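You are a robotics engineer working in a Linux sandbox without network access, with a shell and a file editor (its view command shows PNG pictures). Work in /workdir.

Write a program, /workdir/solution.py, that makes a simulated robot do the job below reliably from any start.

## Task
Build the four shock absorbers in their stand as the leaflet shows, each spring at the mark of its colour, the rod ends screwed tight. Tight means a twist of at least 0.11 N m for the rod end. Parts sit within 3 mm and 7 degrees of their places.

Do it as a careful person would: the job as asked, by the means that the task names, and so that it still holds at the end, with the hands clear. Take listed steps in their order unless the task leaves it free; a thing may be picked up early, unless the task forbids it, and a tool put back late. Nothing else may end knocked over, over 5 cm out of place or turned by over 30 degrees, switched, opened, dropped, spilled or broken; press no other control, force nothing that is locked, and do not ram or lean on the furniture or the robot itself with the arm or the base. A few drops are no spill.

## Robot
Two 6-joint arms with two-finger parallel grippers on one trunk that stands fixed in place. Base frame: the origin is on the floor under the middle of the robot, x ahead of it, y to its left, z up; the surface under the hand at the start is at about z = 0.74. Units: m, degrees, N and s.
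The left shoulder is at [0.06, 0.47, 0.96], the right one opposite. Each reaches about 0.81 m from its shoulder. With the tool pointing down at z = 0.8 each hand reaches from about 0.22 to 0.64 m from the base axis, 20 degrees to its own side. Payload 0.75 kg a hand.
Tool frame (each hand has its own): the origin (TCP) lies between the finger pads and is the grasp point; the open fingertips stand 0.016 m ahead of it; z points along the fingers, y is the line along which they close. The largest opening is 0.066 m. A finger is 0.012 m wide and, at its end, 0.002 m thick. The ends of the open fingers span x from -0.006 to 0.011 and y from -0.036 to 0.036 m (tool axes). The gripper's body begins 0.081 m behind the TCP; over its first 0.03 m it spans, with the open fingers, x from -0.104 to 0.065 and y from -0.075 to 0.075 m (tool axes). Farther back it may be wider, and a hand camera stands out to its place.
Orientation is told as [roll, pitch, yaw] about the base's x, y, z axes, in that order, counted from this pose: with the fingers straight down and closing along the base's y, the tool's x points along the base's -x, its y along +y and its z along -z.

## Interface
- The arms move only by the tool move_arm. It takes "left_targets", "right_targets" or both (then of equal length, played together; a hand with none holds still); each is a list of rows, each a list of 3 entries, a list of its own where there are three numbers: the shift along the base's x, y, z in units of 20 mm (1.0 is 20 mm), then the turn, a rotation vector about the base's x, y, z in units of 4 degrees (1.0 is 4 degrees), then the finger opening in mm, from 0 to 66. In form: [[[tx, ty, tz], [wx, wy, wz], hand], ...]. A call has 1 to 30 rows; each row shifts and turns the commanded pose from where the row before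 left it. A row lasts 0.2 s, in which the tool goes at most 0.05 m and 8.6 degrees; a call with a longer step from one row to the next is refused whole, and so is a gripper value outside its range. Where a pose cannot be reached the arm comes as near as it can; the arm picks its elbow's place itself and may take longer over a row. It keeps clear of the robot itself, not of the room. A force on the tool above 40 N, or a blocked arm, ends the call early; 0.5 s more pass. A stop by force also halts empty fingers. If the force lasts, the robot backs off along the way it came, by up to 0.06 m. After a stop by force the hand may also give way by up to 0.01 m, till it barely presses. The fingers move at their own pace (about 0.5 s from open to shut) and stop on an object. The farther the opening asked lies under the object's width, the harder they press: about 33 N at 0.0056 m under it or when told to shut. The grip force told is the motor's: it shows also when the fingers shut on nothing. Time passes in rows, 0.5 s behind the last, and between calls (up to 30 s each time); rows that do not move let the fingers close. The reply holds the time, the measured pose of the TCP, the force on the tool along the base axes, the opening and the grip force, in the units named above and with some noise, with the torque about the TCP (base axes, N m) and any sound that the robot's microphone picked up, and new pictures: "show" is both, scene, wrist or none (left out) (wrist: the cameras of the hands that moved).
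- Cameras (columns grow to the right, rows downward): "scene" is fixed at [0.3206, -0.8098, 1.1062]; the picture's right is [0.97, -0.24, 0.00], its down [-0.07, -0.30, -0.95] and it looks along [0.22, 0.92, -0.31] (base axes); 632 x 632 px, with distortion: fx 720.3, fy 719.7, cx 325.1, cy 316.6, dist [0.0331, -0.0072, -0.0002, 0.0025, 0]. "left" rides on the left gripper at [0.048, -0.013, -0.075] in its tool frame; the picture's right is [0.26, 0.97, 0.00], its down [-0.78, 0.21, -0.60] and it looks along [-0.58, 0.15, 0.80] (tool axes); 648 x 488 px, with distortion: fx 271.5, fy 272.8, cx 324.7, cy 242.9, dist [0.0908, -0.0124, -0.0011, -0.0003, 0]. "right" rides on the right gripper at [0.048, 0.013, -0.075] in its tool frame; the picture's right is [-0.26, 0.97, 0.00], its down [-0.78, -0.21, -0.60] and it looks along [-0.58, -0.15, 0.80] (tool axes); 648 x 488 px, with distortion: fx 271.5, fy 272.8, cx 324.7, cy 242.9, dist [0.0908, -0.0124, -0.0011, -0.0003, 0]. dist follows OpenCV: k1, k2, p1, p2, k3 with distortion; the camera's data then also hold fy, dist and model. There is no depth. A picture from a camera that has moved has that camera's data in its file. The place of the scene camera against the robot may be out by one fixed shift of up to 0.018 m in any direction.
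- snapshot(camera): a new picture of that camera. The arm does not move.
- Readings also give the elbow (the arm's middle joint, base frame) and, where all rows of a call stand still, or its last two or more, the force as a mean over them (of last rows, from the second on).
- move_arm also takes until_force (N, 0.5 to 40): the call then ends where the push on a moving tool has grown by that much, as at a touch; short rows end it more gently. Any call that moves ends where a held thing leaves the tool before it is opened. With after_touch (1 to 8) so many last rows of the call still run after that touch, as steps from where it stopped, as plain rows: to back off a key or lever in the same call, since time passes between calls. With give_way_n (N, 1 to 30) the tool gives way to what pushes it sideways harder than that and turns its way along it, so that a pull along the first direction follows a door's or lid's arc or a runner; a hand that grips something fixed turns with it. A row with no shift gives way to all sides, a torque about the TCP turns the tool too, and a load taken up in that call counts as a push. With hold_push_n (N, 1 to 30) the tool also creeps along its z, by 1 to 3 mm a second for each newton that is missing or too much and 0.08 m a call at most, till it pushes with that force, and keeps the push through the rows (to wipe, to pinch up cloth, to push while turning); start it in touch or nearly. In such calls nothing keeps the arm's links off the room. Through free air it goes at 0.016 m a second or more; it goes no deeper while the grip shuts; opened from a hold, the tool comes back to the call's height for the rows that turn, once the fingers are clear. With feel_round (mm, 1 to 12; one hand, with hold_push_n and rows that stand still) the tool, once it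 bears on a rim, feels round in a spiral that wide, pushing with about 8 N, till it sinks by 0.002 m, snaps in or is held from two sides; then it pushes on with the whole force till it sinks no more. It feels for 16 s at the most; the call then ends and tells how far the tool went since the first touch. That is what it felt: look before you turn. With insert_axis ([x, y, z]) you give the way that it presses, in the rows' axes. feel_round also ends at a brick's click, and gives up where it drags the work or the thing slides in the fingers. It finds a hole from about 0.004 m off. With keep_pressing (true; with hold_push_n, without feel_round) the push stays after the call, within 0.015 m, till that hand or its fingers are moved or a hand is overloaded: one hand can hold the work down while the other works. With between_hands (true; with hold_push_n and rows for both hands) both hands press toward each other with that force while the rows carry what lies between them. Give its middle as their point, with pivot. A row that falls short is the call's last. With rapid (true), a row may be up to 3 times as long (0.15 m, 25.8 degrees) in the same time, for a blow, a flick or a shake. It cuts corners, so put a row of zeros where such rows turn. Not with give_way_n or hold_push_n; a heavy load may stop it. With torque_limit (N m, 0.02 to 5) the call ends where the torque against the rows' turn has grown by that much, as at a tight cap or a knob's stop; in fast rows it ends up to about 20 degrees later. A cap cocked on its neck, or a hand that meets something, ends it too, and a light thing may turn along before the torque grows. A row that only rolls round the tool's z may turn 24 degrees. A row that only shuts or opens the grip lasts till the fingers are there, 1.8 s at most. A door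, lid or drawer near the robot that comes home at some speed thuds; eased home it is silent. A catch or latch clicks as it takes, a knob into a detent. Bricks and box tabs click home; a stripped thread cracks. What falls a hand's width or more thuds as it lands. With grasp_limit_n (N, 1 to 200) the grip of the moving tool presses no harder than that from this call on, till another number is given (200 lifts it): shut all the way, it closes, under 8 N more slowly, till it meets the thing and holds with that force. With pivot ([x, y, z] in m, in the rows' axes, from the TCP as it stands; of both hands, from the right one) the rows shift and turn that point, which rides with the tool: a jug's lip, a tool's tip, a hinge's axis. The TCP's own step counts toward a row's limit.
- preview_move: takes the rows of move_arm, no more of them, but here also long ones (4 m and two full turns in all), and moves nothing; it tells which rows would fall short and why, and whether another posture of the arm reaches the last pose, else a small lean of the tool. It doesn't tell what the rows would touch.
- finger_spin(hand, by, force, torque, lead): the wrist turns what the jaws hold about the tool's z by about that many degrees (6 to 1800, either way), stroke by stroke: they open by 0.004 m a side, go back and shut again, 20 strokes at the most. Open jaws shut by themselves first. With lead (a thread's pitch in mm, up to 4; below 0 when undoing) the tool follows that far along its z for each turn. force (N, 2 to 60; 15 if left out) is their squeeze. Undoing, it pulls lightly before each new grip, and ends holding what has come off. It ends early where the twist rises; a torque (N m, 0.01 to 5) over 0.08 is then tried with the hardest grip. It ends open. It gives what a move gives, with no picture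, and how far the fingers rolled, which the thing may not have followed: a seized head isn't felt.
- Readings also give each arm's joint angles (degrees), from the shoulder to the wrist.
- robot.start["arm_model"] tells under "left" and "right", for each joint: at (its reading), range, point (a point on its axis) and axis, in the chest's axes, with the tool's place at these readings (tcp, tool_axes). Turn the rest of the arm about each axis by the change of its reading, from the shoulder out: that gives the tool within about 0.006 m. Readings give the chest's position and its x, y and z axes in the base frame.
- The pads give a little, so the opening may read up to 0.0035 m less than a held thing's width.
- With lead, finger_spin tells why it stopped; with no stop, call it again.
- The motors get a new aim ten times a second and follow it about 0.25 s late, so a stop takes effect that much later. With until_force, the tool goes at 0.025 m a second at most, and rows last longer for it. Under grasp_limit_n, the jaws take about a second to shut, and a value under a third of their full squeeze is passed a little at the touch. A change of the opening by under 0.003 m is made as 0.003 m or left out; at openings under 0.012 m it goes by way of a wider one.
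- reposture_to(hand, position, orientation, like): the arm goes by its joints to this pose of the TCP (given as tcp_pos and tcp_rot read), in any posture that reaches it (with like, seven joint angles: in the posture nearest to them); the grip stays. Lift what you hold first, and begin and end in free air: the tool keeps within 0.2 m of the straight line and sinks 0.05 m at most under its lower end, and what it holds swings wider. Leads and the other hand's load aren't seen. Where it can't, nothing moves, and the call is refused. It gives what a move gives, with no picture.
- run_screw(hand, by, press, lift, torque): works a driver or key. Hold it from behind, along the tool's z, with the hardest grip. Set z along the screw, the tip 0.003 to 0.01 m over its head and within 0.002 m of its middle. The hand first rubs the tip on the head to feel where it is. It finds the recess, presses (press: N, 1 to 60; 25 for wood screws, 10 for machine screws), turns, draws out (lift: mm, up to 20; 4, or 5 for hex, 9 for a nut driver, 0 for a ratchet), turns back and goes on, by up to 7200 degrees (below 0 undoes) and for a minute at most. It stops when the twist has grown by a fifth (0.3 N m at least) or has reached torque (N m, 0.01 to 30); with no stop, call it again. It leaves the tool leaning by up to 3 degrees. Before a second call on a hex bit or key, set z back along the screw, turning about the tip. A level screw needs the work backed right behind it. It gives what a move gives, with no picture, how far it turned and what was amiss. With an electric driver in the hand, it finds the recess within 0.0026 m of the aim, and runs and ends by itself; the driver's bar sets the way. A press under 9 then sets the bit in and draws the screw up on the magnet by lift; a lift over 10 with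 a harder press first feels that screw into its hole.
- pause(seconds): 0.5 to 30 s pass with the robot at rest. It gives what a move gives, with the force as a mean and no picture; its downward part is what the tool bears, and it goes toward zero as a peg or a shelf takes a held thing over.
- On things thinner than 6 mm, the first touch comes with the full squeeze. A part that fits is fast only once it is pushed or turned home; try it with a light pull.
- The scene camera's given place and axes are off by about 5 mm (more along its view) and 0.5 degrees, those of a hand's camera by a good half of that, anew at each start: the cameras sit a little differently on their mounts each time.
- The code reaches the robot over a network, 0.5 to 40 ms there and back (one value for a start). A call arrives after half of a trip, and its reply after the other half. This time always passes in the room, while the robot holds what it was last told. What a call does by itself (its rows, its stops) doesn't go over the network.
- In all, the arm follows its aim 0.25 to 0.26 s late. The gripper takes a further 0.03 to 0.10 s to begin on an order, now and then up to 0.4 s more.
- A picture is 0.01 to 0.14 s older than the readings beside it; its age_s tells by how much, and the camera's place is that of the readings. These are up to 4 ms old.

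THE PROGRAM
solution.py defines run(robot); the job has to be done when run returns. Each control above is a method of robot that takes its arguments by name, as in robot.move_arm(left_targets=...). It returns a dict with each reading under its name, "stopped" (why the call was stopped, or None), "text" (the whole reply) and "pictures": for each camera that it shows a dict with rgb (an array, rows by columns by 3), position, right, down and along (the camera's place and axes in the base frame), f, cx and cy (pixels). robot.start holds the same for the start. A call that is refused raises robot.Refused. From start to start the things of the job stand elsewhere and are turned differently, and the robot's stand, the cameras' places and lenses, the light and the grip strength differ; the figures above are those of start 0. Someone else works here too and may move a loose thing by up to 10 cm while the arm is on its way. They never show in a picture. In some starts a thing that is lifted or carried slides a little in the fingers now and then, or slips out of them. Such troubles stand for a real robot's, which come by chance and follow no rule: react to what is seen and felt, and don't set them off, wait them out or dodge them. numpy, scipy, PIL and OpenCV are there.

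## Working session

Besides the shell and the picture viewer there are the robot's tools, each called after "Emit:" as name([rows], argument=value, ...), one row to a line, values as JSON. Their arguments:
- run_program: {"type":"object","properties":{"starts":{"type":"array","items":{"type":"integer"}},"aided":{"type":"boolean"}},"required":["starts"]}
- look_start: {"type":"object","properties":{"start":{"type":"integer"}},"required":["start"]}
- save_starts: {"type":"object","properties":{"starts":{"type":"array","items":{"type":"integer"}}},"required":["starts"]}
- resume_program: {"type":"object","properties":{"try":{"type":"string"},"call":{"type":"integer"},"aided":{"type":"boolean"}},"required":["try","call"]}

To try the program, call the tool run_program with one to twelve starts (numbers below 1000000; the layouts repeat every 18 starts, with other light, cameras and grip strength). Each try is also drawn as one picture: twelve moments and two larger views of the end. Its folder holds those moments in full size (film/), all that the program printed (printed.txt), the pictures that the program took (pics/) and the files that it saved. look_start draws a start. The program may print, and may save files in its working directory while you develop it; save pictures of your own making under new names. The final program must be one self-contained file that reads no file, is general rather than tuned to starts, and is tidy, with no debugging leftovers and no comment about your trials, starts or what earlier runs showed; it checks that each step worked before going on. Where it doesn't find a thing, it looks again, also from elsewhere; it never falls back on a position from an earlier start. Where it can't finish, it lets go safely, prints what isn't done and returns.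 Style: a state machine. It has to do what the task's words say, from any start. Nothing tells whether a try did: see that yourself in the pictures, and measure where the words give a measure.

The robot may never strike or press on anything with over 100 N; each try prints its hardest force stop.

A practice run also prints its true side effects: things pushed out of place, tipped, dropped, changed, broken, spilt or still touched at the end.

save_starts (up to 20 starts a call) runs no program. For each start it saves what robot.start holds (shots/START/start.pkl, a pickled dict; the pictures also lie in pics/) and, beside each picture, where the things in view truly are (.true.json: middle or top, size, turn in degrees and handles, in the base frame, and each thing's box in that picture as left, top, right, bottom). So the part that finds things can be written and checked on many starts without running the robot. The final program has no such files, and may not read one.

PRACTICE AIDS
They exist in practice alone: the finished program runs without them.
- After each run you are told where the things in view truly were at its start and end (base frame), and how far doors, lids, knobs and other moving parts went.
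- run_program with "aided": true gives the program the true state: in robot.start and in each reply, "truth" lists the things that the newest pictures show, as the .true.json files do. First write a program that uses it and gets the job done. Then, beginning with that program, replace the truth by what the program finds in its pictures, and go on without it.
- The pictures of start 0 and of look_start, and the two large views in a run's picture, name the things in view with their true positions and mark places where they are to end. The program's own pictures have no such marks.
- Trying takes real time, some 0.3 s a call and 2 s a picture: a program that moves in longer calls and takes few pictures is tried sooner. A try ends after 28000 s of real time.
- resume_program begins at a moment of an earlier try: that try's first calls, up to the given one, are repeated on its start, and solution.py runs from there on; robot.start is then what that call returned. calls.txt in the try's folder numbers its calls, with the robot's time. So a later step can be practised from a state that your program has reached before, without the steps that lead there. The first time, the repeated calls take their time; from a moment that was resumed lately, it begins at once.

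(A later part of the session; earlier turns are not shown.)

Emit:
run_program(starts=[0,1,2,3,4,5,7,10,11,13,14,16], aided=true)

```text
start 0: the program ran to its end; ended at 2178 s after 1252 calls; force stops 0; side effects: none; picture: runs/038_start0/film.png
truly, at the start (base frame, m): shock damper middle [0.489, 0.146, 0.766], turned -90.0 degrees; preload collar middle [0.389, 0.193, 0.753], turned -85.0 degrees; coil spring middle [0.572, -0.075, 0.778], turned -75.0 degrees; spring cup middle [0.386, 0.033, 0.756], turned 118.0 degrees; shock damper middle [0.489, 0.194, 0.766], turned -90.0 degrees; preload collar middle [0.561, 0.03, 0.753], turned 138.0 degrees; coil spring middle [0.552, -0.172, 0.778], turned -90.0 degrees; spring cup middle [0.354, -0.019, 0.756], turned -120.0 degrees; shock damper middle [0.489, 0.242, 0.766], turned -90.0 degrees; preload collar middle [0.393, 0.247, 0.753], turned 37.0 degrees; coil spring middle [0.552, -0.22, 0.778], turned -90.0 degrees; spring cup middle [0.622, -0.211, 0.756], turned -2.0 degrees; shock damper middle [0.489, 0.29, 0.766], turned -90.0 degrees; preload collar middle [0.372, 0.29, 0.753], turned -90.0 degrees; coil spring middle [0.525, -0.285, 0.778], turned 163.0 degrees; spring cup middle [0.478, -0.342, 0.747], turned -9.0 degrees
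truly, at the end (base frame, m): shock damper middle [0.488, 0.084, 0.811], turned -94.0 degrees; preload collar middle [0.488, 0.083, 0.785], turned 156.0 degrees; coil spring middle [0.488, 0.084, 0.819], turned -146.0 degrees; spring cup middle [0.486, -0.06, 0.849], turned 51.0 degrees; shock damper middle [0.487, -0.06, 0.811], turned -94.0 degrees; preload collar middle [0.487, 0.035, 0.785], turned 102.0 degrees; coil spring middle [0.487, 0.036, 0.819], turned -96.0 degrees; spring cup middle [0.488, 0.036, 0.849], turned -139.0 degrees; shock damper middle [0.487, -0.012, 0.811], turned -95.0 degrees; preload collar middle [0.486, -0.06, 0.785], turned 74.0 degrees; coil spring middle [0.487, -0.012, 0.819], turned 166.0 degrees; spring cup middle [0.487, -0.013, 0.849], turned 27.0 degrees; shock damper middle [0.488, 0.035, 0.811], turned -94.0 degrees; preload collar middle [0.487, -0.013, 0.785], turned -12.0 degrees; coil spring middle [0.486, -0.06, 0.819], turned -122.0 degrees; spring cup middle [0.488, 0.084, 0.849], turned -11.0 degrees
t2178 cpu94 [5, 5, 5, 5] tight 4 PICK:the part was lost; CARRY:the held part can't be brought to its place; CARRY:the held part can't be brought to its place; slid[1. 1.]

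start 1: the program ran to its end; ended at 2195 s after 1262 calls; force stops 0; side effects: none; picture: runs/038_start1/film.png
truly, at the start (base frame, m): shock damper middle [0.489, 0.146, 0.766], turned -90.0 degrees; preload collar middle [0.588, -0.039, 0.753], turned -73.0 degrees; coil spring middle [0.589, -0.107, 0.778], turned -40.0 degrees; spring cup middle [0.352, -0.001, 0.756], turned 27.0 degrees; shock damper middle [0.489, 0.194, 0.766], turned -90.0 degrees; preload collar middle [0.377, 0.136, 0.753], turned -149.0 degrees; coil spring middle [0.53, -0.142, 0.778], turned -84.0 degrees; spring cup middle [0.37, 0.08, 0.756], turned 88.0 degrees; shock damper middle [0.489, 0.242, 0.766], turned -90.0 degrees; preload collar middle [0.372, 0.242, 0.753], turned -90.0 degrees; coil spring middle [0.58, -0.227, 0.778], turned 150.0 degrees; spring cup middle [0.495, -0.229, 0.756], turned -69.0 degrees; shock damper middle [0.489, 0.29, 0.766], turned -90.0 degrees; preload collar middle [0.41, 0.256, 0.753], turned 179.0 degrees; coil spring middle [0.595, -0.349, 0.769], turned -142.0 degrees; spring cup middle [0.333, -0.314, 0.747], turned 151.0 degrees
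truly, at the end (base frame, m): shock damper middle [0.493, 0.084, 0.811], turned -98.0 degrees; preload collar middle [0.481, -0.059, 0.785], turned 17.0 degrees; coil spring middle [0.493, 0.085, 0.819], turned -114.0 degrees; spring cup middle [0.481, -0.059, 0.849], turned 77.0 degrees; shock damper middle [0.482, -0.059, 0.811], turned -94.0 degrees; preload collar middle [0.489, 0.037, 0.785], turned -67.0 degrees; coil spring middle [0.489, 0.037, 0.819], turned -151.0 degrees; spring cup middle [0.485, -0.012, 0.849], turned -39.0 degrees; shock damper middle [0.489, 0.036, 0.811], turned -98.0 degrees; preload collar middle [0.485, -0.012, 0.785], turned -127.0 degrees; coil spring middle [0.481, -0.059, 0.819], turned 76.0 degrees; spring cup middle [0.489, 0.036, 0.849], turned -63.0 degrees; shock damper middle [0.485, -0.011, 0.811], turned -98.0 degrees; preload collar middle [0.493, 0.084, 0.785], turned 145.0 degrees; coil spring middle [0.485, -0.012, 0.819], turned 169.0 degrees; spring cup middle [0.493, 0.084, 0.849], turned 126.0 degrees
t2195 cpu126 [5, 5, 5, 5] tight 4 slid[-0.  1.]; slid[0. 1.]

start 2: the program ran to its end; ended at 2234 s after 1237 calls; force stops 0; side effects: none; picture: runs/038_start2/film.png
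truly, at the start (base frame, m): shock damper middle [0.439, 0.146, 0.766], turned -90.0 degrees; preload collar middle [0.308, 0.012, 0.753], turned 11.0 degrees; coil spring middle [0.515, -0.042, 0.778], turned -107.0 degrees; spring cup middle [0.327, -0.094, 0.756], turned 4.0 degrees; shock damper middle [0.439, 0.194, 0.766], turned -90.0 degrees; preload collar middle [0.327, 0.116, 0.753], turned 14.0 degrees; coil spring middle [0.523, -0.102, 0.778], turned 124.0 degrees; spring cup middle [0.33, -0.135, 0.756], turned 120.0 degrees; shock damper middle [0.439, 0.242, 0.766], turned -90.0 degrees; preload collar middle [0.358, 0.246, 0.753], turned -42.0 degrees; coil spring middle [0.462, -0.21, 0.778], turned -129.0 degrees; spring cup middle [0.384, -0.225, 0.756], turned 57.0 degrees; shock damper middle [0.439, 0.29, 0.766], turned -90.0 degrees; preload collar middle [0.291, 0.271, 0.753], turned 79.0 degrees; coil spring middle [0.455, -0.314, 0.769], turned 5.0 degrees; spring cup middle [0.562, -0.314, 0.747], turned -42.0 degrees
truly, at the end (base frame, m): shock damper middle [0.282, 0.077, 0.758], turned -32.0 degrees; preload collar middle [0.435, -0.061, 0.785], turned -73.0 degrees; coil spring middle [0.515, -0.042, 0.778], turned -107.0 degrees; spring cup middle [0.436, -0.013, 0.849], turned -10.0 degrees; shock damper middle [0.435, -0.061, 0.811], turned -94.0 degrees; preload collar middle [0.328, 0.114, 0.753], turned 16.0 degrees; coil spring middle [0.437, 0.035, 0.819], turned 51.0 degrees; shock damper middle [0.436, -0.013, 0.811], turned -93.0 degrees; preload collar middle [0.436, -0.013, 0.785], turned -101.0 degrees; coil spring middle [0.434, -0.061, 0.819], turned -14.0 degrees; spring cup middle [0.437, 0.035, 0.849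], turned -117.0 degrees; shock damper middle [0.437, 0.035, 0.811], turned -92.0 degrees; preload collar middle [0.437, 0.035, 0.785], turned -127.0 degrees; coil spring middle [0.436, -0.013, 0.819], turned -1.0 degrees; spring cup middle [0.434, -0.061, 0.849], turned 34.0 degrees; rod end middle [0.437, 0.035, 0.868], turned -164.0 degrees
t2234 cpu111 [5, 5, 5, 0] tight 3 CARRY:the held part can't be brought to its place; CARRY:the held part can't be brought to its place; CARRY:the held part can't be brought to its place; CARRY:the held part can't be brought to its place; CARRY:the held part can't be brought to its place; CARRY:the held part can't be brought to its place; FIT:the damper would not go on; CARRY:the held part can't be brought to its place; CARRY:the h

start 3: the program ran to its end; ended at 2007 s after 1178 calls; force stops 0; side effects: none; picture: runs/038_start3/film.png
truly, at the start (base frame, m): shock damper middle [0.439, 0.196, 0.766], turned -90.0 degrees; preload collar middle [0.528, -0.004, 0.753], turned -128.0 degrees; coil spring middle [0.459, -0.085, 0.778], turned 167.0 degrees; spring cup middle [0.324, 0.079, 0.756], turned 20.0 degrees; shock damper middle [0.439, 0.244, 0.766], turned -90.0 degrees; coil spring middle [0.525, -0.107, 0.778], turned -5.0 degrees; spring cup middle [0.367, 0.145, 0.756], turned -72.0 degrees; shock damper middle [0.439, 0.292, 0.766], turned -90.0 degrees; coil spring middle [0.502, -0.189, 0.778], turned 119.0 degrees; spring cup middle [0.422, -0.17, 0.756], turned -90.0 degrees; shock damper middle [0.439, 0.34, 0.766], turned -90.0 degrees; preload collar middle [0.292, 0.337, 0.753], turned 15.0 degrees; coil spring middle [0.456, -0.286, 0.769], turned -74.0 degrees; spring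 cup middle [0.371, -0.277, 0.747], turned -133.0 degrees; rod end middle [0.342, -0.074, 0.761], turned -90.0 degrees; rod end middle [0.312, -0.114, 0.754], turned -33.0 degrees
truly, at the end (base frame, m): shock damper middle [0.436, 0.038, 0.811], turned -96.0 degrees; preload collar middle [0.44, 0.134, 0.785], turned -163.0 degrees; coil spring middle [0.44, 0.134, 0.819], turned -133.0 degrees; spring cup middle [0.434, -0.01, 0.849], turned -48.0 degrees; shock damper middle [0.434, -0.01, 0.811], turned -96.0 degrees; preload collar middle [0.438, 0.086, 0.785], turned -62.0 degrees; coil spring middle [0.438, 0.086, 0.819], turned 12.0 degrees; spring cup middle [0.44, 0.134, 0.849], turned 153.0 degrees; shock damper middle [0.438, 0.086, 0.811], turned -95.0 degrees; preload collar middle [0.436, 0.038, 0.785], turned 36.0 degrees; coil spring middle [0.436, 0.038, 0.819], turned 106.0 degrees; spring cup middle [0.438, 0.086, 0.849], turned -98.0 degrees; shock damper middle [0.44, 0.133, 0.811], turned -96.0 degrees; preload collar middle [0.434, -0.01, 0.785], turned 104.0 degrees; coil spring middle [0.434, -0.01, 0.819], turned -92.0 degrees; spring cup middle [0.436, 0.038, 0.849], turned -93.0 degrees
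t2007 cpu87 [5, 5, 5, 5] tight 4 CARRY:the held part can't be brought to its place; slid[0. 1.]

start 4: the program ran to its end; ended at 2340 s after 1369 calls; force stops 0; side effects: none; picture: runs/038_start4/film.png
truly, at the start (base frame, m): shock damper middle [0.489, 0.146, 0.766], turned -90.0 degrees; preload collar middle [0.352, -0.105, 0.753], turned 174.0 degrees; coil spring middle [0.575, -0.104, 0.778], turned -73.0 degrees; spring cup middle [0.406, -0.087, 0.756], turned -71.0 degrees; shock damper middle [0.489, 0.194, 0.766], turned -90.0 degrees; preload collar middle [0.365, 0.091, 0.753], turned -39.0 degrees; coil spring middle [0.552, -0.172, 0.778], turned -90.0 degrees; spring cup middle [0.579, 0.102, 0.756], turned -54.0 degrees; shock damper middle [0.489, 0.242, 0.766], turned -90.0 degrees; preload collar middle [0.372, 0.242, 0.753], turned -90.0 degrees; coil spring middle [0.606, -0.242, 0.778], turned -135.0 degrees; spring cup middle [0.472, -0.22, 0.756], turned -90.0 degrees; shock damper middle [0.489, 0.29, 0.766], turned -90.0 degrees; preload collar middle [0.372, 0.29, 0.753], turned -90.0 degrees; coil spring middle [0.516, -0.277, 0.778], turned -149.0 degrees; spring cup middle [0.437, -0.284, 0.756], turned -47.0 degrees
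truly, at the end (base frame, m): shock damper middle [0.488, 0.084, 0.811], turned -90.0 degrees; preload collar middle [0.488, 0.084, 0.785], turned 99.0 degrees; coil spring middle [0.489, 0.084, 0.819], turned -140.0 degrees; spring cup middle [0.486, -0.012, 0.849], turned -55.0 degrees; shock damper middle [0.486, -0.06, 0.811], turned -95.0 degrees; preload collar middle [0.486, -0.06, 0.785], turned -56.0 degrees; coil spring middle [0.487, 0.036, 0.819], turned -148.0 degrees; spring cup middle [0.487, 0.036, 0.849], turned 44.0 degrees; shock damper middle [0.487, 0.036, 0.811], turned -95.0 degrees; preload collar middle [0.487, 0.036, 0.785], turned -88.0 degrees; coil spring middle [0.486, -0.06, 0.819], turned -178.0 degrees; spring cup middle [0.486, -0.06, 0.849], turned 137.0 degrees; shock damper middle [0.487, -0.012, 0.811], turned -92.0 degrees; preload collar middle [0.487, -0.012, 0.785], turned -14.0 degrees; coil spring middle [0.486, -0.012, 0.819], turned -143.0 degrees; spring cup middle [0.488, 0.084, 0.849], turned 16.0 degrees
time up
t2340 cpu124 [5, 5, 5, 5] tight 2 FIT:the spring would not go on; FIT:the hand does not get to its place; CHOOSE:the cup could not be reached; slid[-1.  1.]

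start 5: the program ran to its end; ended at 2582 s after 1483 calls; force stops 0; side effects: none; picture: runs/038_start5/film.png
truly, at the start (base frame, m): shock damper middle [0.489, 0.146, 0.766], turned -90.0 degrees; preload collar middle [0.347, 0.011, 0.753], turned 39.0 degrees; coil spring middle [0.555, -0.007, 0.778], turned 174.0 degrees; spring cup middle [0.369, 0.075, 0.756], turned 42.0 degrees; shock damper middle [0.489, 0.194, 0.766], turned -90.0 degrees; preload collar middle [0.372, 0.194, 0.753], turned -90.0 degrees; coil spring middle [0.521, -0.145, 0.778], turned 30.0 degrees; spring cup middle [0.355, -0.053, 0.756], turned -42.0 degrees; shock damper middle [0.489, 0.242, 0.766], turned -90.0 degrees; preload collar middle [0.368, 0.281, 0.753], turned -87.0 degrees; coil spring middle [0.552, -0.22, 0.778], turned -90.0 degrees; spring cup middle [0.427, -0.246, 0.756], turned 126.0 degrees; shock damper middle [0.489, 0.29, 0.766], turned -90.0 degrees; preload collar middle [0.576, 0.257, 0.753], turned -65.0 degrees; coil spring middle [0.552, -0.268, 0.778], turned -90.0 degrees; spring cup middle [0.543, -0.355, 0.747], turned 20.0 degrees
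truly, at the end (base frame, m): shock damper middle [0.487, 0.083, 0.811], turned -91.0 degrees; preload collar middle [0.486, -0.061, 0.785], turned -24.0 degrees; coil spring middle [0.486, 0.035, 0.819], turned 10.0 degrees; spring cup middle [0.486, -0.061, 0.849], turned -11.0 degrees; shock damper middle [0.487, 0.035, 0.811], turned -91.0 degrees; preload collar middle [0.486, -0.013, 0.785], turned -128.0 degrees; coil spring middle [0.487, 0.083, 0.819], turned -31.0 degrees; spring cup middle [0.486, -0.013, 0.849], turned -44.0 degrees; shock damper middle [0.486, -0.013, 0.811], turned -94.0 degrees; preload collar middle [0.487, 0.083, 0.785], turned -21.0 degrees; coil spring middle [0.485, -0.013, 0.819], turned -153.0 degrees; spring cup middle [0.486, 0.035, 0.849], turned -24.0 degrees; shock damper middle [0.485, -0.061, 0.811], turned -92.0 degrees; preload collar middle [0.487, 0.035, 0.785], turned -95.0 degrees; coil spring middle [0.486, -0.061, 0.819], turned -109.0 degrees; spring cup middle [0.487, 0.083, 0.849], turned 42.0 degrees
time up
t2582 cpu150 [5, 5, 5, 5] tight 1 FIT:the damper would not go on; FIT:the damper would not go on; FIT:the hand does not get to its place; FIT:the hand does not get to its place; APPROACH:the rod end was not where it had been seen; slid[-1.  0.]

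start 7: the program ran to its end; ended at 1991 s after 1189 calls; force stops 0; side effects: none; picture: runs/038_start7/film.png
truly, at the start (base frame, m): shock damper middle [0.439, 0.196, 0.766], turned -90.0 degrees; preload collar middle [0.326, 0.078, 0.753], turned 66.0 degrees; coil spring middle [0.527, -0.012, 0.778], turned 59.0 degrees; spring cup middle [0.34, 0.183, 0.756], turned 74.0 degrees; shock damper middle [0.439, 0.244, 0.766], turned -90.0 degrees; preload collar middle [0.526, 0.084, 0.753], turned 119.0 degrees; coil spring middle [0.462, -0.116, 0.778], turned -94.0 degrees; spring cup middle [0.351, -0.031, 0.756], turned -100.0 degrees; shock damper middle [0.439, 0.292, 0.766], turned -90.0 degrees; preload collar middle [0.299, 0.34, 0.753], turned -78.0 degrees; coil spring middle [0.539, -0.166, 0.778], turned -62.0 degrees; spring cup middle [0.459, -0.183, 0.756], turned 147.0 degrees; shock damper middle [0.439, 0.34, 0.766], turned -90.0 degrees; preload collar middle [0.339, 0.338, 0.753], turned 4.0 degrees; coil spring middle [0.562, -0.258, 0.769], turned 8.0 degrees; spring cup middle [0.372, -0.253, 0.75], turned -152.0 degrees
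truly, at the end (base frame, m): shock damper middle [0.438, 0.133, 0.811], turned -93.0 degrees; preload collar middle [0.436, -0.011, 0.785], turned 89.0 degrees; coil spring middle [0.438, 0.133, 0.819], turned 65.0 degrees; spring cup middle [0.436, -0.011, 0.849], turned 13.0 degrees; shock damper middle [0.436, -0.011, 0.811], turned -94.0 degrees; preload collar middle [0.438, 0.133, 0.785], turned 91.0 degrees; coil spring middle [0.438, 0.086, 0.819], turned -36.0 degrees; spring cup middle [0.437, 0.037, 0.849], turned -26.0 degrees; shock damper middle [0.437, 0.037, 0.811], turned -95.0 degrees; preload collar middle [0.438, 0.085, 0.785], turned 7.0 degrees; coil spring middle [0.437, 0.038, 0.819], turned -125.0 degrees; spring cup middle [0.438, 0.086, 0.849], turned 150.0 degrees; shock damper middle [0.438, 0.085, 0.811], turned -94.0 degrees; preload collar middle [0.437, 0.037, 0.785], turned 167.0 degrees; coil spring middle [0.436, -0.011, 0.819], turned 86.0 degrees; spring cup middle [0.438, 0.133, 0.849], turned 12.0 degrees
t1991 cpu99 [5, 5, 5, 5] tight 4

start 10: the program ran to its end; ended at 1975 s after 1161 calls; force stops 0; side effects: none; picture: runs/038_start10/film.png
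truly, at the start (base frame, m): shock damper middle [0.439, 0.146, 0.766], turned -90.0 degrees; preload collar middle [0.329, -0.039, 0.753], turned -104.0 degrees; coil spring middle [0.54, -0.13, 0.778], turned -36.0 degrees; spring cup middle [0.312, -0.139, 0.756], turned 98.0 degrees; shock damper middle [0.439, 0.194, 0.766], turned -90.0 degrees; preload collar middle [0.364, 0.071, 0.753], turned 34.0 degrees; coil spring middle [0.496, -0.146, 0.778], turned -177.0 degrees; spring cup middle [0.307, 0.028, 0.756], turned 158.0 degrees; shock damper middle [0.439, 0.242, 0.766], turned -90.0 degrees; preload collar middle [0.322, 0.242, 0.753], turned -90.0 degrees; coil spring middle [0.46, -0.244, 0.778], turned -83.0 degrees; spring cup middle [0.309, -0.235, 0.756], turned -22.0 degrees; shock damper middle [0.439, 0.29, 0.766], turned -90.0 degrees; preload collar middle [0.343, 0.284, 0.753], turned -74.0 degrees; coil spring middle [0.562, -0.261, 0.778], turned 79.0 degrees; spring cup middle [0.424, -0.312, 0.747], turned 82.0 degrees
truly, at the end (base frame, m): shock damper middle [0.437, -0.061, 0.811], turned -94.0 degrees; preload collar middle [0.437, -0.061, 0.785], turned -124.0 degrees; coil spring middle [0.438, 0.083, 0.819], turned -90.0 degrees; spring cup middle [0.437, 0.083, 0.849], turned 75.0 degrees; shock damper middle [0.438, 0.083, 0.811], turned -94.0 degrees; preload collar middle [0.437, 0.083, 0.785], turned 0.0 degrees; coil spring middle [0.437, 0.036, 0.819], turned -155.0 degrees; spring cup middle [0.437, -0.013, 0.849], turned -106.0 degrees; shock damper middle [0.437, 0.035, 0.811], turned -94.0 degrees; preload collar middle [0.437, 0.035, 0.785], turned -157.0 degrees; coil spring middle [0.437, -0.061, 0.819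], turned 33.0 degrees; spring cup middle [0.437, 0.035, 0.849], turned -39.0 degrees; shock damper middle [0.437, -0.013, 0.811], turned -93.0 degrees; preload collar middle [0.437, -0.013, 0.785], turned 38.0 degrees; coil spring middle [0.437, -0.013, 0.819], turned 72.0 degrees; spring cup middle [0.437, -0.061, 0.849], turned 37.0 degrees
t1975 cpu105 [5, 5, 5, 5] tight 4 APPROACH:the cup was not where it had been seen

start 11: the program ran to its end; ended at 2135 s after 1260 calls; force stops 0; side effects: none; picture: runs/038_start11/film.png
truly, at the start (base frame, m): shock damper middle [0.439, 0.146, 0.766], turned -90.0 degrees; preload collar middle [0.302, 0.063, 0.753], turned 141.0 degrees; coil spring middle [0.523, -0.15, 0.778], turned 162.0 degrees; spring cup middle [0.536, 0.029, 0.756], turned -35.0 degrees; shock damper middle [0.439, 0.194, 0.766], turned -90.0 degrees; preload collar middle [0.353, -0.023, 0.753], turned 54.0 degrees; coil spring middle [0.453, -0.171, 0.778], turned -136.0 degrees; spring cup middle [0.392, -0.172, 0.756], turned -120.0 degrees; shock damper middle [0.439, 0.242, 0.766], turned -90.0 degrees; preload collar middle [0.322, 0.242, 0.753], turned -90.0 degrees; coil spring middle [0.502, -0.22, 0.778], turned -90.0 degrees; spring cup middle [0.547, -0.221, 0.756], turned -93.0 degrees; shock damper middle [0.439, 0.29, 0.766], turned -90.0 degrees; preload collar middle [0.295, 0.286, 0.753], turned 19.0 degrees; coil spring middle [0.415, -0.362, 0.769], turned -37.0 degrees; spring cup middle [0.328, -0.313, 0.747], turned 27.0 degrees
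truly, at the end (base frame, m): shock damper middle [0.441, 0.037, 0.811], turned -102.0 degrees; preload collar middle [0.424, -0.057, 0.785], turned 125.0 degrees; coil spring middle [0.441, 0.038, 0.819], turned 56.0 degrees; spring cup middle [0.536, 0.029, 0.756], turned -35.0 degrees; shock damper middle [0.425, -0.057, 0.811], turned -103.0 degrees; preload collar middle [0.353, -0.023, 0.753], turned 54.0 degrees; coil spring middle [0.453, -0.171, 0.778], turned -136.0 degrees; spring cup middle [0.433, -0.009, 0.849], turned -130.0 degrees; shock damper middle [0.433, -0.01, 0.811], turned -104.0 degrees; preload collar middle [0.441, 0.037, 0.785], turned 173.0 degrees; coil spring middle [0.433, -0.009, 0.819], turned -162.0 degrees; spring cup middle [0.441, 0.037, 0.849], turned -68.0 degrees; shock damper middle [0.292, -0.007, 0.758], turned -29.0 degrees; preload collar middle [0.433, -0.009, 0.785], turned 99.0 degrees; coil spring middle [0.424, -0.057, 0.819], turned 61.0 degrees; spring cup middle [0.424, -0.057, 0.849], turned -61.0 degrees
t2135 cpu95 [5, 5, 5, 0] tight 3 CARRY:the held part can't be brought to its place; CARRY:the held part can't be brought to its place; FIT:the damper would not go on; FIT:the damper would not go on; CARRY:the held part can't be brought to its place; CARRY:the held part can't be brought to its place; CARRY:the held part can't be brought to its place; CARRY:the held part can't be brought to its place; CARRY:the held part can't be b

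start 13: the program ran to its end; ended at 2323 s after 1330 calls; force stops 0; side effects: none; picture: runs/038_start13/film.png
truly, at the start (base frame, m): shock damper middle [0.439, 0.146, 0.766], turned -90.0 degrees; preload collar middle [0.525, -0.012, 0.753], turned 28.0 degrees; coil spring middle [0.502, -0.124, 0.778], turned -90.0 degrees; spring cup middle [0.526, -0.065, 0.756], turned 95.0 degrees; shock damper middle [0.439, 0.194, 0.766], turned -90.0 degrees; preload collar middle [0.307, 0.105, 0.753], turned 47.0 degrees; coil spring middle [0.536, -0.174, 0.778], turned -128.0 degrees; spring cup middle [0.52, 0.054, 0.756], turned 31.0 degrees; shock damper middle [0.439, 0.242, 0.766], turned -90.0 degrees; preload collar middle [0.308, 0.242, 0.753], turned -13.0 degrees; coil spring middle [0.611, -0.231, 0.751], turned -85.0 degrees; spring cup middle [0.377, -0.209, 0.756], turned 41.0 degrees; shock damper middle [0.439, 0.29, 0.766], turned -90.0 degrees; preload collar middle [0.339, 0.288, 0.753], turned 0.0 degrees; coil spring middle [0.525, -0.322, 0.769], turned 21.0 degrees; spring cup middle [0.445, -0.313, 0.747], turned -36.0 degrees
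truly, at the end (base frame, m): shock damper middle [0.438, 0.083, 0.811], turned -95.0 degrees; preload collar middle [0.438, 0.083, 0.785], turned -12.0 degrees; coil spring middle [0.437, 0.035, 0.819], turned 158.0 degrees; spring cup middle [0.437, 0.035, 0.849], turned -2.0 degrees; shock damper middle [0.435, -0.061, 0.811], turned -94.0 degrees; preload collar middle [0.434, -0.061, 0.785], turned 72.0 degrees; coil spring middle [0.438, 0.084, 0.819], turned -147.0 degrees; spring cup middle [0.438, 0.083, 0.849], turned 133.0 degrees; shock damper middle [0.436, -0.013, 0.811], turned -95.0 degrees; preload collar middle [0.435, -0.013, 0.785], turned -103.0 degrees; coil spring middle [0.435, -0.013, 0.819], turned 34.0 degrees; spring cup middle [0.435, -0.013, 0.849], turned -35.0 degrees; shock damper middle [0.437, 0.035, 0.811], turned -95.0 degrees; preload collar middle [0.436, 0.035, 0.785], turned 91.0 degrees; coil spring middle [0.434, -0.061, 0.819], turned 100.0 degrees; spring cup middle [0.434, -0.061, 0.849], turned 3.0 degrees
t2323 cpu103 [5, 5, 5, 5] tight 4 APPROACH:the spring could not be reached; CHOOSE:parts were in the way; CARRY:the held part can't be brought to its place; CARRY:the held part can't be brought to its place; CARRY:the held part can't be brought to its place; CARRY:the held part can't be brought to its place; slid[-1. -0.]; slid[-1. -0.]

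start 14: the program ran to its end; ended at 693 s after 318 calls; force stops 3, the hardest at 40 N; side effects: none; picture: runs/038_start14/film.png
truly, at the start (base frame, m): shock damper middle [0.489, 0.146, 0.766], turned -90.0 degrees; preload collar middle [0.578, -0.003, 0.753], turned 4.0 degrees; coil spring middle [0.574, -0.056, 0.778], turned 22.0 degrees; spring cup middle [0.402, 0.061, 0.756], turned 31.0 degrees; shock damper middle [0.489, 0.194, 0.766], turned -90.0 degrees; preload collar middle [0.359, 0.123, 0.753], turned 149.0 degrees; coil spring middle [0.531, -0.121, 0.778], turned 17.0 degrees; spring cup middle [0.577, -0.137, 0.756], turned -130.0 degrees; shock damper middle [0.489, 0.242, 0.766], turned -90.0 degrees; preload collar middle [0.392, 0.24, 0.753], turned -23.0 degrees; coil spring middle [0.571, -0.239, 0.778], turned -72.0 degrees; spring cup middle [0.343, -0.215, 0.756], turned 85.0 degrees; shock damper middle [0.489, 0.29, 0.766], turned -90.0 degrees; preload collar middle [0.372, 0.29, 0.753], turned -90.0 degrees; coil spring middle [0.621, -0.269, 0.778], turned -135.0 degrees; spring cup middle [0.425, -0.258, 0.756], turned -23.0 degrees
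truly, at the end (base frame, m): shock damper middle [0.468, 0.155, 0.766], turned -87.0 degrees; preload collar middle [0.375, -0.007, 0.762], turned -102.0 degrees; coil spring middle [0.562, -0.043, 0.778], turned 25.0 degrees; spring cup middle [0.385, 0.066, 0.756], turned 34.0 degrees; shock damper middle [0.323, 0.086, 0.758], turned 3.0 degrees; preload collar middle [0.339, 0.126, 0.753], turned 151.0 degrees; coil spring middle [0.522, -0.111, 0.778], turned 20.0 degrees; spring cup middle [0.569, -0.124, 0.756], turned -127.0 degrees; coil spring middle [0.567, -0.226, 0.778], turned -70.0 degrees; spring cup middle [0.339, -0.213, 0.756], turned 88.0 degrees; shock damper middle [0.396, -0.049, 0.758], turned 53.0 degrees; preload collar middle [0.344, 0.293, 0.753], turned -87.0 degrees; coil spring middle [0.619, -0.254, 0.778], turned -133.0 degrees; spring cup middle [0.423, -0.252, 0.756], turned -20.0 degrees; rod end middle [0.357, -0.082, 0.754], turned 162.0 degrees; rod end middle [0.41, -0.149, 0.754], turned 123.0 degrees
t693 cpu55 [0, 0, 0, 0] tight 0 PICK:stopped in row 5 (left hand): the force on the too; RECOVER:stopped in row 4 (left hand): the force on the too; RECOVER:stopped in row 4 (left hand): the force on the too; FIT:the damper would not go on; CARRY:the held part can't be brought to its place; CARRY:the held part can't be brought to its place; CARRY:the held part can't be brought to its place; CARRY:the held part can't be brought t

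start 16: the program ran to its end; ended at 2238 s after 1284 calls; force stops 0; side effects: none; picture: runs/038_start16/film.png
truly, at the start (base frame, m): shock damper middle [0.489, 0.196, 0.766], turned -90.0 degrees; preload collar middle [0.575, 0.183, 0.753], turned -110.0 degrees; coil spring middle [0.552, -0.074, 0.778], turned -90.0 degrees; spring cup middle [0.399, -0.028, 0.756], turned 47.0 degrees; shock damper middle [0.489, 0.244, 0.766], turned -90.0 degrees; preload collar middle [0.403, 0.136, 0.753], turned 27.0 degrees; coil spring middle [0.542, -0.14, 0.778], turned 90.0 degrees; spring cup middle [0.415, 0.092, 0.756], turned -69.0 degrees; shock damper middle [0.489, 0.292, 0.766], turned -90.0 degrees; preload collar middle [0.372, 0.292, 0.753], turned -90.0 degrees; coil spring middle [0.552, -0.192, 0.778], turned -73.0 degrees; spring cup middle [0.472, -0.17, 0.756], turned -90.0 degrees; shock damper middle [0.489, 0.34, 0.766], turned -90.0 degrees; preload collar middle [0.372, 0.34, 0.753], turned -90.0 degrees; coil spring middle [0.51, -0.32, 0.769], turned -138.0 degrees; spring cup middle [0.431, -0.358, 0.747], turned 45.0 degrees
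truly, at the end (base frame, m): shock damper middle [0.488, 0.085, 0.811], turned -95.0 degrees; preload collar middle [0.488, 0.085, 0.785], turned -22.0 degrees; coil spring middle [0.49, 0.133, 0.819], turned -91.0 degrees; spring cup middle [0.488, 0.085, 0.849], turned 42.0 degrees; shock damper middle [0.485, -0.011, 0.811], turned -93.0 degrees; preload collar middle [0.49, 0.133, 0.785], turned -34.0 degrees; coil spring middle [0.488, 0.085, 0.819], turned 36.0 degrees; spring cup middle [0.487, 0.037, 0.849], turned -89.0 degrees; shock damper middle [0.487, 0.037, 0.811], turned -94.0 degrees; preload collar middle [0.486, 0.037, 0.785], turned -120.0 degrees; coil spring middle [0.486, 0.037, 0.819], turned -155.0 degrees; spring cup middle [0.484, -0.011, 0.849], turned -146.0 degrees; shock damper middle [0.49, 0.133, 0.811], turned -96.0 degrees; preload collar middle [0.484, -0.011, 0.785], turned -14.0 degrees; coil spring middle [0.484, -0.011, 0.819], turned -106.0 degrees; spring cup middle [0.49, 0.133, 0.849], turned -56.0 degrees
t2238 cpu91 [5, 5, 5, 5] tight 4 CARRY:the held part can't be brought to its place; CARRY:the held part can't be brought to its place; CARRY:the held part can't be brought to its place; slid[-1.  0.]; slid[1. 0.]
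```

```bash
cd /workdir; head -c 9000 runs/038_start14/trace.txt
```

```text
CALIBRATE n0 t0
  sight [-17.5  25.8  -1.6]
  sight [-0.9 -0.7 -0.3]
  sight [ 0.2  0.8 -0.3]
  sight [ 0.  -0.1 -0. ]
  sight [-0.4  0.1  0. ]
  sight [-21.7  31.2  -0. ]
  sight [-0.8  0.9 -0.6]
  sight [ 0.8 -1.4 -0.4]
  sight [-0.3  0.1 -0.1]
  sight [-0.3  0.3  0.1]
SURVEY n13 t47
  found in 16 views: co[-128  112]1.02 co[ 90 -14]1.02 cu[-143 -226]1.00 co[-94 229]1.00 co[-115  279]0.99 cu[ -62 -269]0.98 ro[ -69 -166]0.97 ro[-147 -344]0.94 sp[  44 -133]0.93 ro[ -84 -230]0.92 sp[  78 -251]0.92 cu[-85  50]0.91 cu[  89 -149]0.90 ro[-119  -97]0.87 sp[ 130 -283]0.87 da[-39 135]0.82 da[-39 230]0.82 da[-39 279]0.81 da[-38 183]0.80 sp[ 85 -69]0.78
CHOOSE n30 t91

APPROACH n30 t91 left collar slot -72 cost 2.3 at [ 90. -14.   5.] t0 pick 33a put 33a -> [-150.  190.    0.]
  track [ 1.3 -0.5  0.7] a1 rest0 true [-0.2  0.1 -1.3] t0 y4.0
PICK n31 t106
  descend 9.2/11.6 3.7/2.5 [-0.  -0.1 -1.3]
  held w23.9 share 1.00/86 d[ 1.  -0.3 -0.7] pitch 0.3 tilt 0.5  true [ 0.  -0.2 -1.6] t0 y3.0
CARRY n40 t119
  sight [1.1 0.2 0.5]
  held w23.9 share 0.99/89 d[ 0.8 -0.2 -0.2] pitch -0.4 tilt 90.6  true [ 1.  -0.5  0.7] t91 y-104.0
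SET_DOWN n42 t127
  press 2.7' 1.8' 2.8' 0.2' 0.5' foot [-94.  -22.6  11.5]
CHOOSE n54 t143

APPROACH n54 t143 left damper slot -72 cost 6.3 at [-38. 183.  17.] t90 pick 36a put 57u
  track [ 0.7 -1.7 -0.9] a0 rest0 true [-1.2  1.6  1.1] t90 y-90.0
PICK n55 t152
  descend 22.0/21.4 [-1.   0.5 -3.9]
  SETBACK stopped in row 5 (left hand): the force on the tool passed its limit at 40 N (the readings are from after the stop); the commanded pose is now the measured one
RECOVER n63 t168
  SETBACK stopped in row 4 (left hand): the force on the tool passed its limit at 40 N (the readings are from after the stop); the commanded pose is now the measured one
RECOVER n65 t170
  SETBACK stopped in row 4 (left hand): the force on the tool passed its limit at 40 N (the readings are from after the stop); the commanded pose is now the measured one
RECOVER n67 t172
CARRY n71 t179
  sight [ 0.2  0.8 -0.1]
  held w16.5 share 0.76/203 d[0.7 0.1 5.9] pitch -4.8 tilt 5.2 SLID true [-2.4  0.3  0.5] t6 y-100.0
  sight [-0.4  0.1 -0.3]
  held w16.7 share 0.71/207 d[0.  0.1 0.1] pitch 0.3 tilt 0.9  true [-1.6 -0.1  1.4] t1 y-104.0
FIT n73 t188
  land 6 [0.2 0.1 0.5] trim [0.  0.1 0.2 0.1 0.  0. ]
  press 4.3 0.3' 0.1' foot [ 1.6 -1.6 20.9]
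  sight [0.1 0.3 0. ]
  held w16.7 share 0.74/207 d[0.  0.1 0.1] pitch 0.3 tilt 0.4  true [-1.8 -1.   0.9] t1 y-104.0
  press 4.3 0.2' -0.0' foot [ 1.1  0.  20.8]
  sight [ 0.1  0.3 -0.2]
  held w16.7 share 0.72/207 d[0.  0.1 0.1] pitch 0.3 tilt 0.5  true [-2.5 -1.   0.9] t0 y-105.0
  press 3.9 0.3' 0.1' foot [ 1.6 -3.7 20.5]
  sight [ 0.   0.3 -0.1]
  held w16.7 share 0.74/207 d[0.  0.1 0.1] pitch 0.3 tilt 0.3  true [-2.7 -1.1  1.5] t0 y-104.0
  press 5.5 -0.0' 0.3' foot [ 0.1 -1.9 20.3]
  sight [-0.2  0.2 -0.1]
  held w16.7 share 0.71/207 d[0.  0.1 0.1] pitch 0.3 tilt 0.7  true [-2.  -1.8  1. ] t1 y-104.0
  land 6 [ 0.4 -0.2  1. ] trim [0.  0.4 0.3 0.1 0.2 0.2]
  press 3.0 0.7 foot [ 2.4 -3.2 22.4]
  sight False
  held w16.7 share 0.69/200 d[1.8 0.1 1.5] pitch 0.5 tilt 0.6  true [-1.4 -1.1  1.3] t1 y-107.0
  land 7 [-0.5 -0.3 -0.4] trim [0.  0.4 0.3 0.3 0.1 0.2]
  press 4.3 0.0' 0.3' foot [-0.4 -2.9 20.2]
  sight [-0.3  0.1 -0. ]
  held w16.7 share 0.70/201 d[1.7 0.1 1.5] pitch 0.5 tilt 0.2  true [-1.6 -1.4  1.5] t0 y-107.0
  land 8 [ 0.4 -0.2  0.7] trim [0.  0.3 0.2 0.2 0.  0.1]
  press 5.4 0.1' -0.2' foot [ 2.6 -0.9 20.5]
  sight [-0.4  0.1  0. ]
  held w16.7 share 0.70/200 d[1.8 0.1 1.5] pitch 0.5 tilt 0.6  true [-0.7 -1.7  1.5] t1 y-107.0
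  land 6 [0.3 0.1 0. ] trim [0.1 0.3 0.2 0.1 0.1 0.3]
  press 4.7 -0.0' 0.2' foot [ 3.3 -2.  20.2]
  sight False
  held w16.7 share 0.72/201 d[1.7 0.1 1.5] pitch 0.5 tilt 0.5  true [-1.1 -1.2  1.1] t1 y-107.0
  press 4.9 0.3' 0.1' foot [ 2.1  0.1 20.1]
  sight False
  held w16.7 share 0.71/201 d[1.7 0.1 1.5] pitch 0.5 tilt 0.4  true [-0.6 -1.9  2. ] t1 y-107.0
  land 7 [ 0.3 -0.5  0.4] trim [0.  0.2 0.4 0.4 0.1 0.6]
  press 5.0 0.3' -0.1' foot [-0.  -1.  20.3]
  sight False
  held w16.7 share 0.72/202 d[1.7 0.1 1.5] pitch 0.6 tilt 0.7  true [-1.  -1.8  1.2] t1 y-107.0
  press 4.2 0.1' 0.1' foot [-1.4 -1.7 20.3]
  sight [-0.4  0.1 -0.1]
  held w16.7 share 0.70/206 d[1.7 0.1 1.5] pitch 0.7 tilt 0.3  true [-1.4 -1.2  1.2] t1 y-107.0
  press 3.8 1.5 foot [-0.1 -3.5 20.2]
  sight [-0.5  0.2  0.1]
  held w16.7 share 0.75/189 d[3.3 0.  1.7] pitch -0.6 tilt 1.9  true [ 0.1 -1.7  2. ] t1 y-107.0
  press 4.5 0.3' -0.2' foot [ 2.1 -3.3 20.3]
  sight False
  held w16.7 share 0.71/193 d[2.9 0.1 2.3] pitch 0.3 tilt 0.8  true [-0.4 -1.7  1.8] t2 y-107.0
  SETBACK the damper would not go on
RECOVER n197 t354
CARRY n201 t362
  sight False
  held w16.7 share 0.70/189 d[ 3.1 -0.1  1.8] pitch -3.2 tilt 91.5  true [-1.3  2.2  0.7] t91 y2.0
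SET_DOWN n202 t367
  press 2.8' 2.3' 3.3' 0.9' 0.1' 0.4' foot [-158.2   23.5   13.7]
CHOOSE n214 t382

APPROACH n214 t382 left damper slot -72 cost 1.7 at [-158.   35.   13.] t95 pick 41a put 55u
  track [-1.8 -0.8 -1.4] a1 rest0 true [-1.3  2.   0.9] t95 y2.0
PICK n215 t385
  descend 24.4/24.3 [ 1.  -2.4  0.7]
  held w16.7 share 0.69/197 d[ 0.5 -0.3 -0.6] pitch 0.1 tilt 96.0  true [-0.7  2.1  0.4] t95 y1.0
CARRY n224 t402
  sight False
  held w16.7 share 0.68/199 d[ 0.8 -0.2 -1.3] pitch 0.4 tilt 0.4  true [ 1.  -1.9  0. ] t0 y-167.0
  sight False
  sight False
  held w16.7 share 0.68/200 d[ 1.  -0.2 -1.4] pitch 0.2 tilt 0.5  true [ 1.3 -1.2  0.4] t1 y-167.0
  sight False
  sight False
  held w16.7 share 0.68/199 d[ 0.9 -0.2 -0.9] pitch 0.9 tilt 0.6  true [ 0.5 -1.7  1. ] t1 y-171.0
  sight False
  sight False
  held w16.7 share 0.68/198 d[ 1.1 -0.1 -1.1] pitch 0.3 tilt 0.7  true [ 0.5 -1.2  0.3] t1 y-172.0
  sight False
  SETBACK the held part can't be brought to its place
RECOVER n233 t447
CARRY n237 t453
  sight False
  held w16.7 share 0.64/199 d[ 1.1 -0.3 -1.2] pitch 0.5 tilt 0.5  true [ 1.2 -1.3  0.4] t1 y-172.0
  sight False
  sight False
  held w16.7 share 0.62/198 d[ 1.1 -0.1 -1. ] pitch 0.9 tilt 0.5  true [ 1.1 -1.6  0. ] t0 y-172.0
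  sight False
  sight False
  held w16.7 share 0.64/197 d[ 2.9 -0.3 -0.1] pitch -0.5 tilt 1.6  true [ 1.2 -1.4  0.1] t2 y-173.0
  sight False
  sight False
  held w16.7 share 0.68/197 d[ 3.  -0.4 -0.2] pitch -0.3 tilt 0.3  true [ 0.8 -1.9  0.4] t0 y-173.0
  sight False
  SETBACK the held part can't be brought to its place
RECOVER n245 t495
CARRY n249 t501
  SETBACK the held part can't be brought to its place
RECOVER n249 t501
CARRY n253 t505
  SETBACK the held part can't be brought to its place
RECOVER n253 t505
PUT_BACK n257 t509
SURVEY n262 t522
  found in 4 views: co[-116  233]1.00 co[-145  114]1.00 cu[-99  53]0.97 co[-110  -18]0.95 da[-160   34]0.90 sp[-190   83]0.74
CHOOSE n267 t543

APPROACH n267 t543 left damper slot -72 cost 5.2 at [-39. 230.  17.] t90 pick 27a put 64u
  track None true [-21.    8.4   0.1] t90 y-88.0
  SETBACK the damper was not where it had been seen
SURVEY n269 t558
  found in 4 views: co[-138  280]1.02 co[-115  232]0.93 da[-60 284]0.84 da[-60 236]0.81 da[-56 140]0.80
CHOOSE n273 t568

APPROACH n273 t568 left damper slot -24 cost 4.3 at [-60. 284.  17.] t91 pick 43a put 51u
  track [0.3 1.9 0.2] a1 rest0 true [-1.9 -1.2  0.5] t90 y-88.0
PICK n274 t578
  descend 21.6/21.8 [-0.5  0.5  0.4]
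  held w16.7 share 0.72/207 d[-0.8  0.1  1.1] pitch -0.1 tilt 91.0  true [-1.5 -1.6  0.9] t89 y-88.0
CARRY n282 t596
  sight False
  held w16.7 share 0.80/206 d[-0.9 -0.1  1.5] pitch -0.8 tilt 0.8  true [-0.4 -1.3  1.3] t1 y-98.0
  sight False
  sight False
  held w16.7 share 0.70/206 d[-0.9 -0.1  1.6] pitch -0.9 tilt 0.2  true [-0.2 -0.7  1.1] t1 y-97.0
  sight False
  sight False
  held w16.7 share 0.73/199 d[-0.9 -0.1  1.7] pitch -1.2 tilt 0.4  true [-0.7 -1.3  1.2] t1 y-97.0
  sight False
  sight False
  held w16.7 share 0.74/201 d[-1.4  0.1  2.1] pitch -1.3 tilt 0.2  true [-1.1 -1.1  2. ] t1 y-94.0
  sight False
  SETBACK the held part can't be brought to its place
RECOVER n290 t628
CARRY n294 t634
  sight False
  held w16.5 share 0.76/206 d[-1.9  0.2  2.6] pitch -1.1 tilt 0.7  true [-0.7 -0.8  1.6] t1 y-90.0
  sight False
  sight False
  held w16.5 share 0.77/206 d[-1.9  0.2  2.6] pitch -1.1 tilt 0.2  true [-1.  -1.7  1.9] t0 y-89.0
  sight False
  sight False
  held w16.7 share 0.77/196 d[-1.4  0.2  2.6] pitch -1.8 tilt 0.7  true [-0.9 -1.3  1.2] t1 y-86.0
  sight False
  sight False
  held w16.7 share 0.72/199 d[-1.3  0.1  2.3] pitch -1.5 tilt 0.1  true [ 0.1 -0.7  1.6] t1 y-86.0
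  sight False
  SETBACK the held part can't be brought to its place
RECOVER n302 t664
CARRY n306 t671
  sight False
  held w16.7 share 0.74/197 d[-1.3  0.2  2. ] pitch -2.1 tilt 94.4  true [ 0.8 -0.8  1.6] t94 y59.0
SET_DOWN n308 t679
  press 2.3' 0.2' 0.3' foot [-41.3 -83.8  20.3]
CHOOSE n317 t690

APPROACH n317 t690 left damper slot -24 cost 1.3 at [-51. -78.  13.] t95 pick 40a put 55u
  track [-3.8 -0.6  2.4] a12 rest0
```

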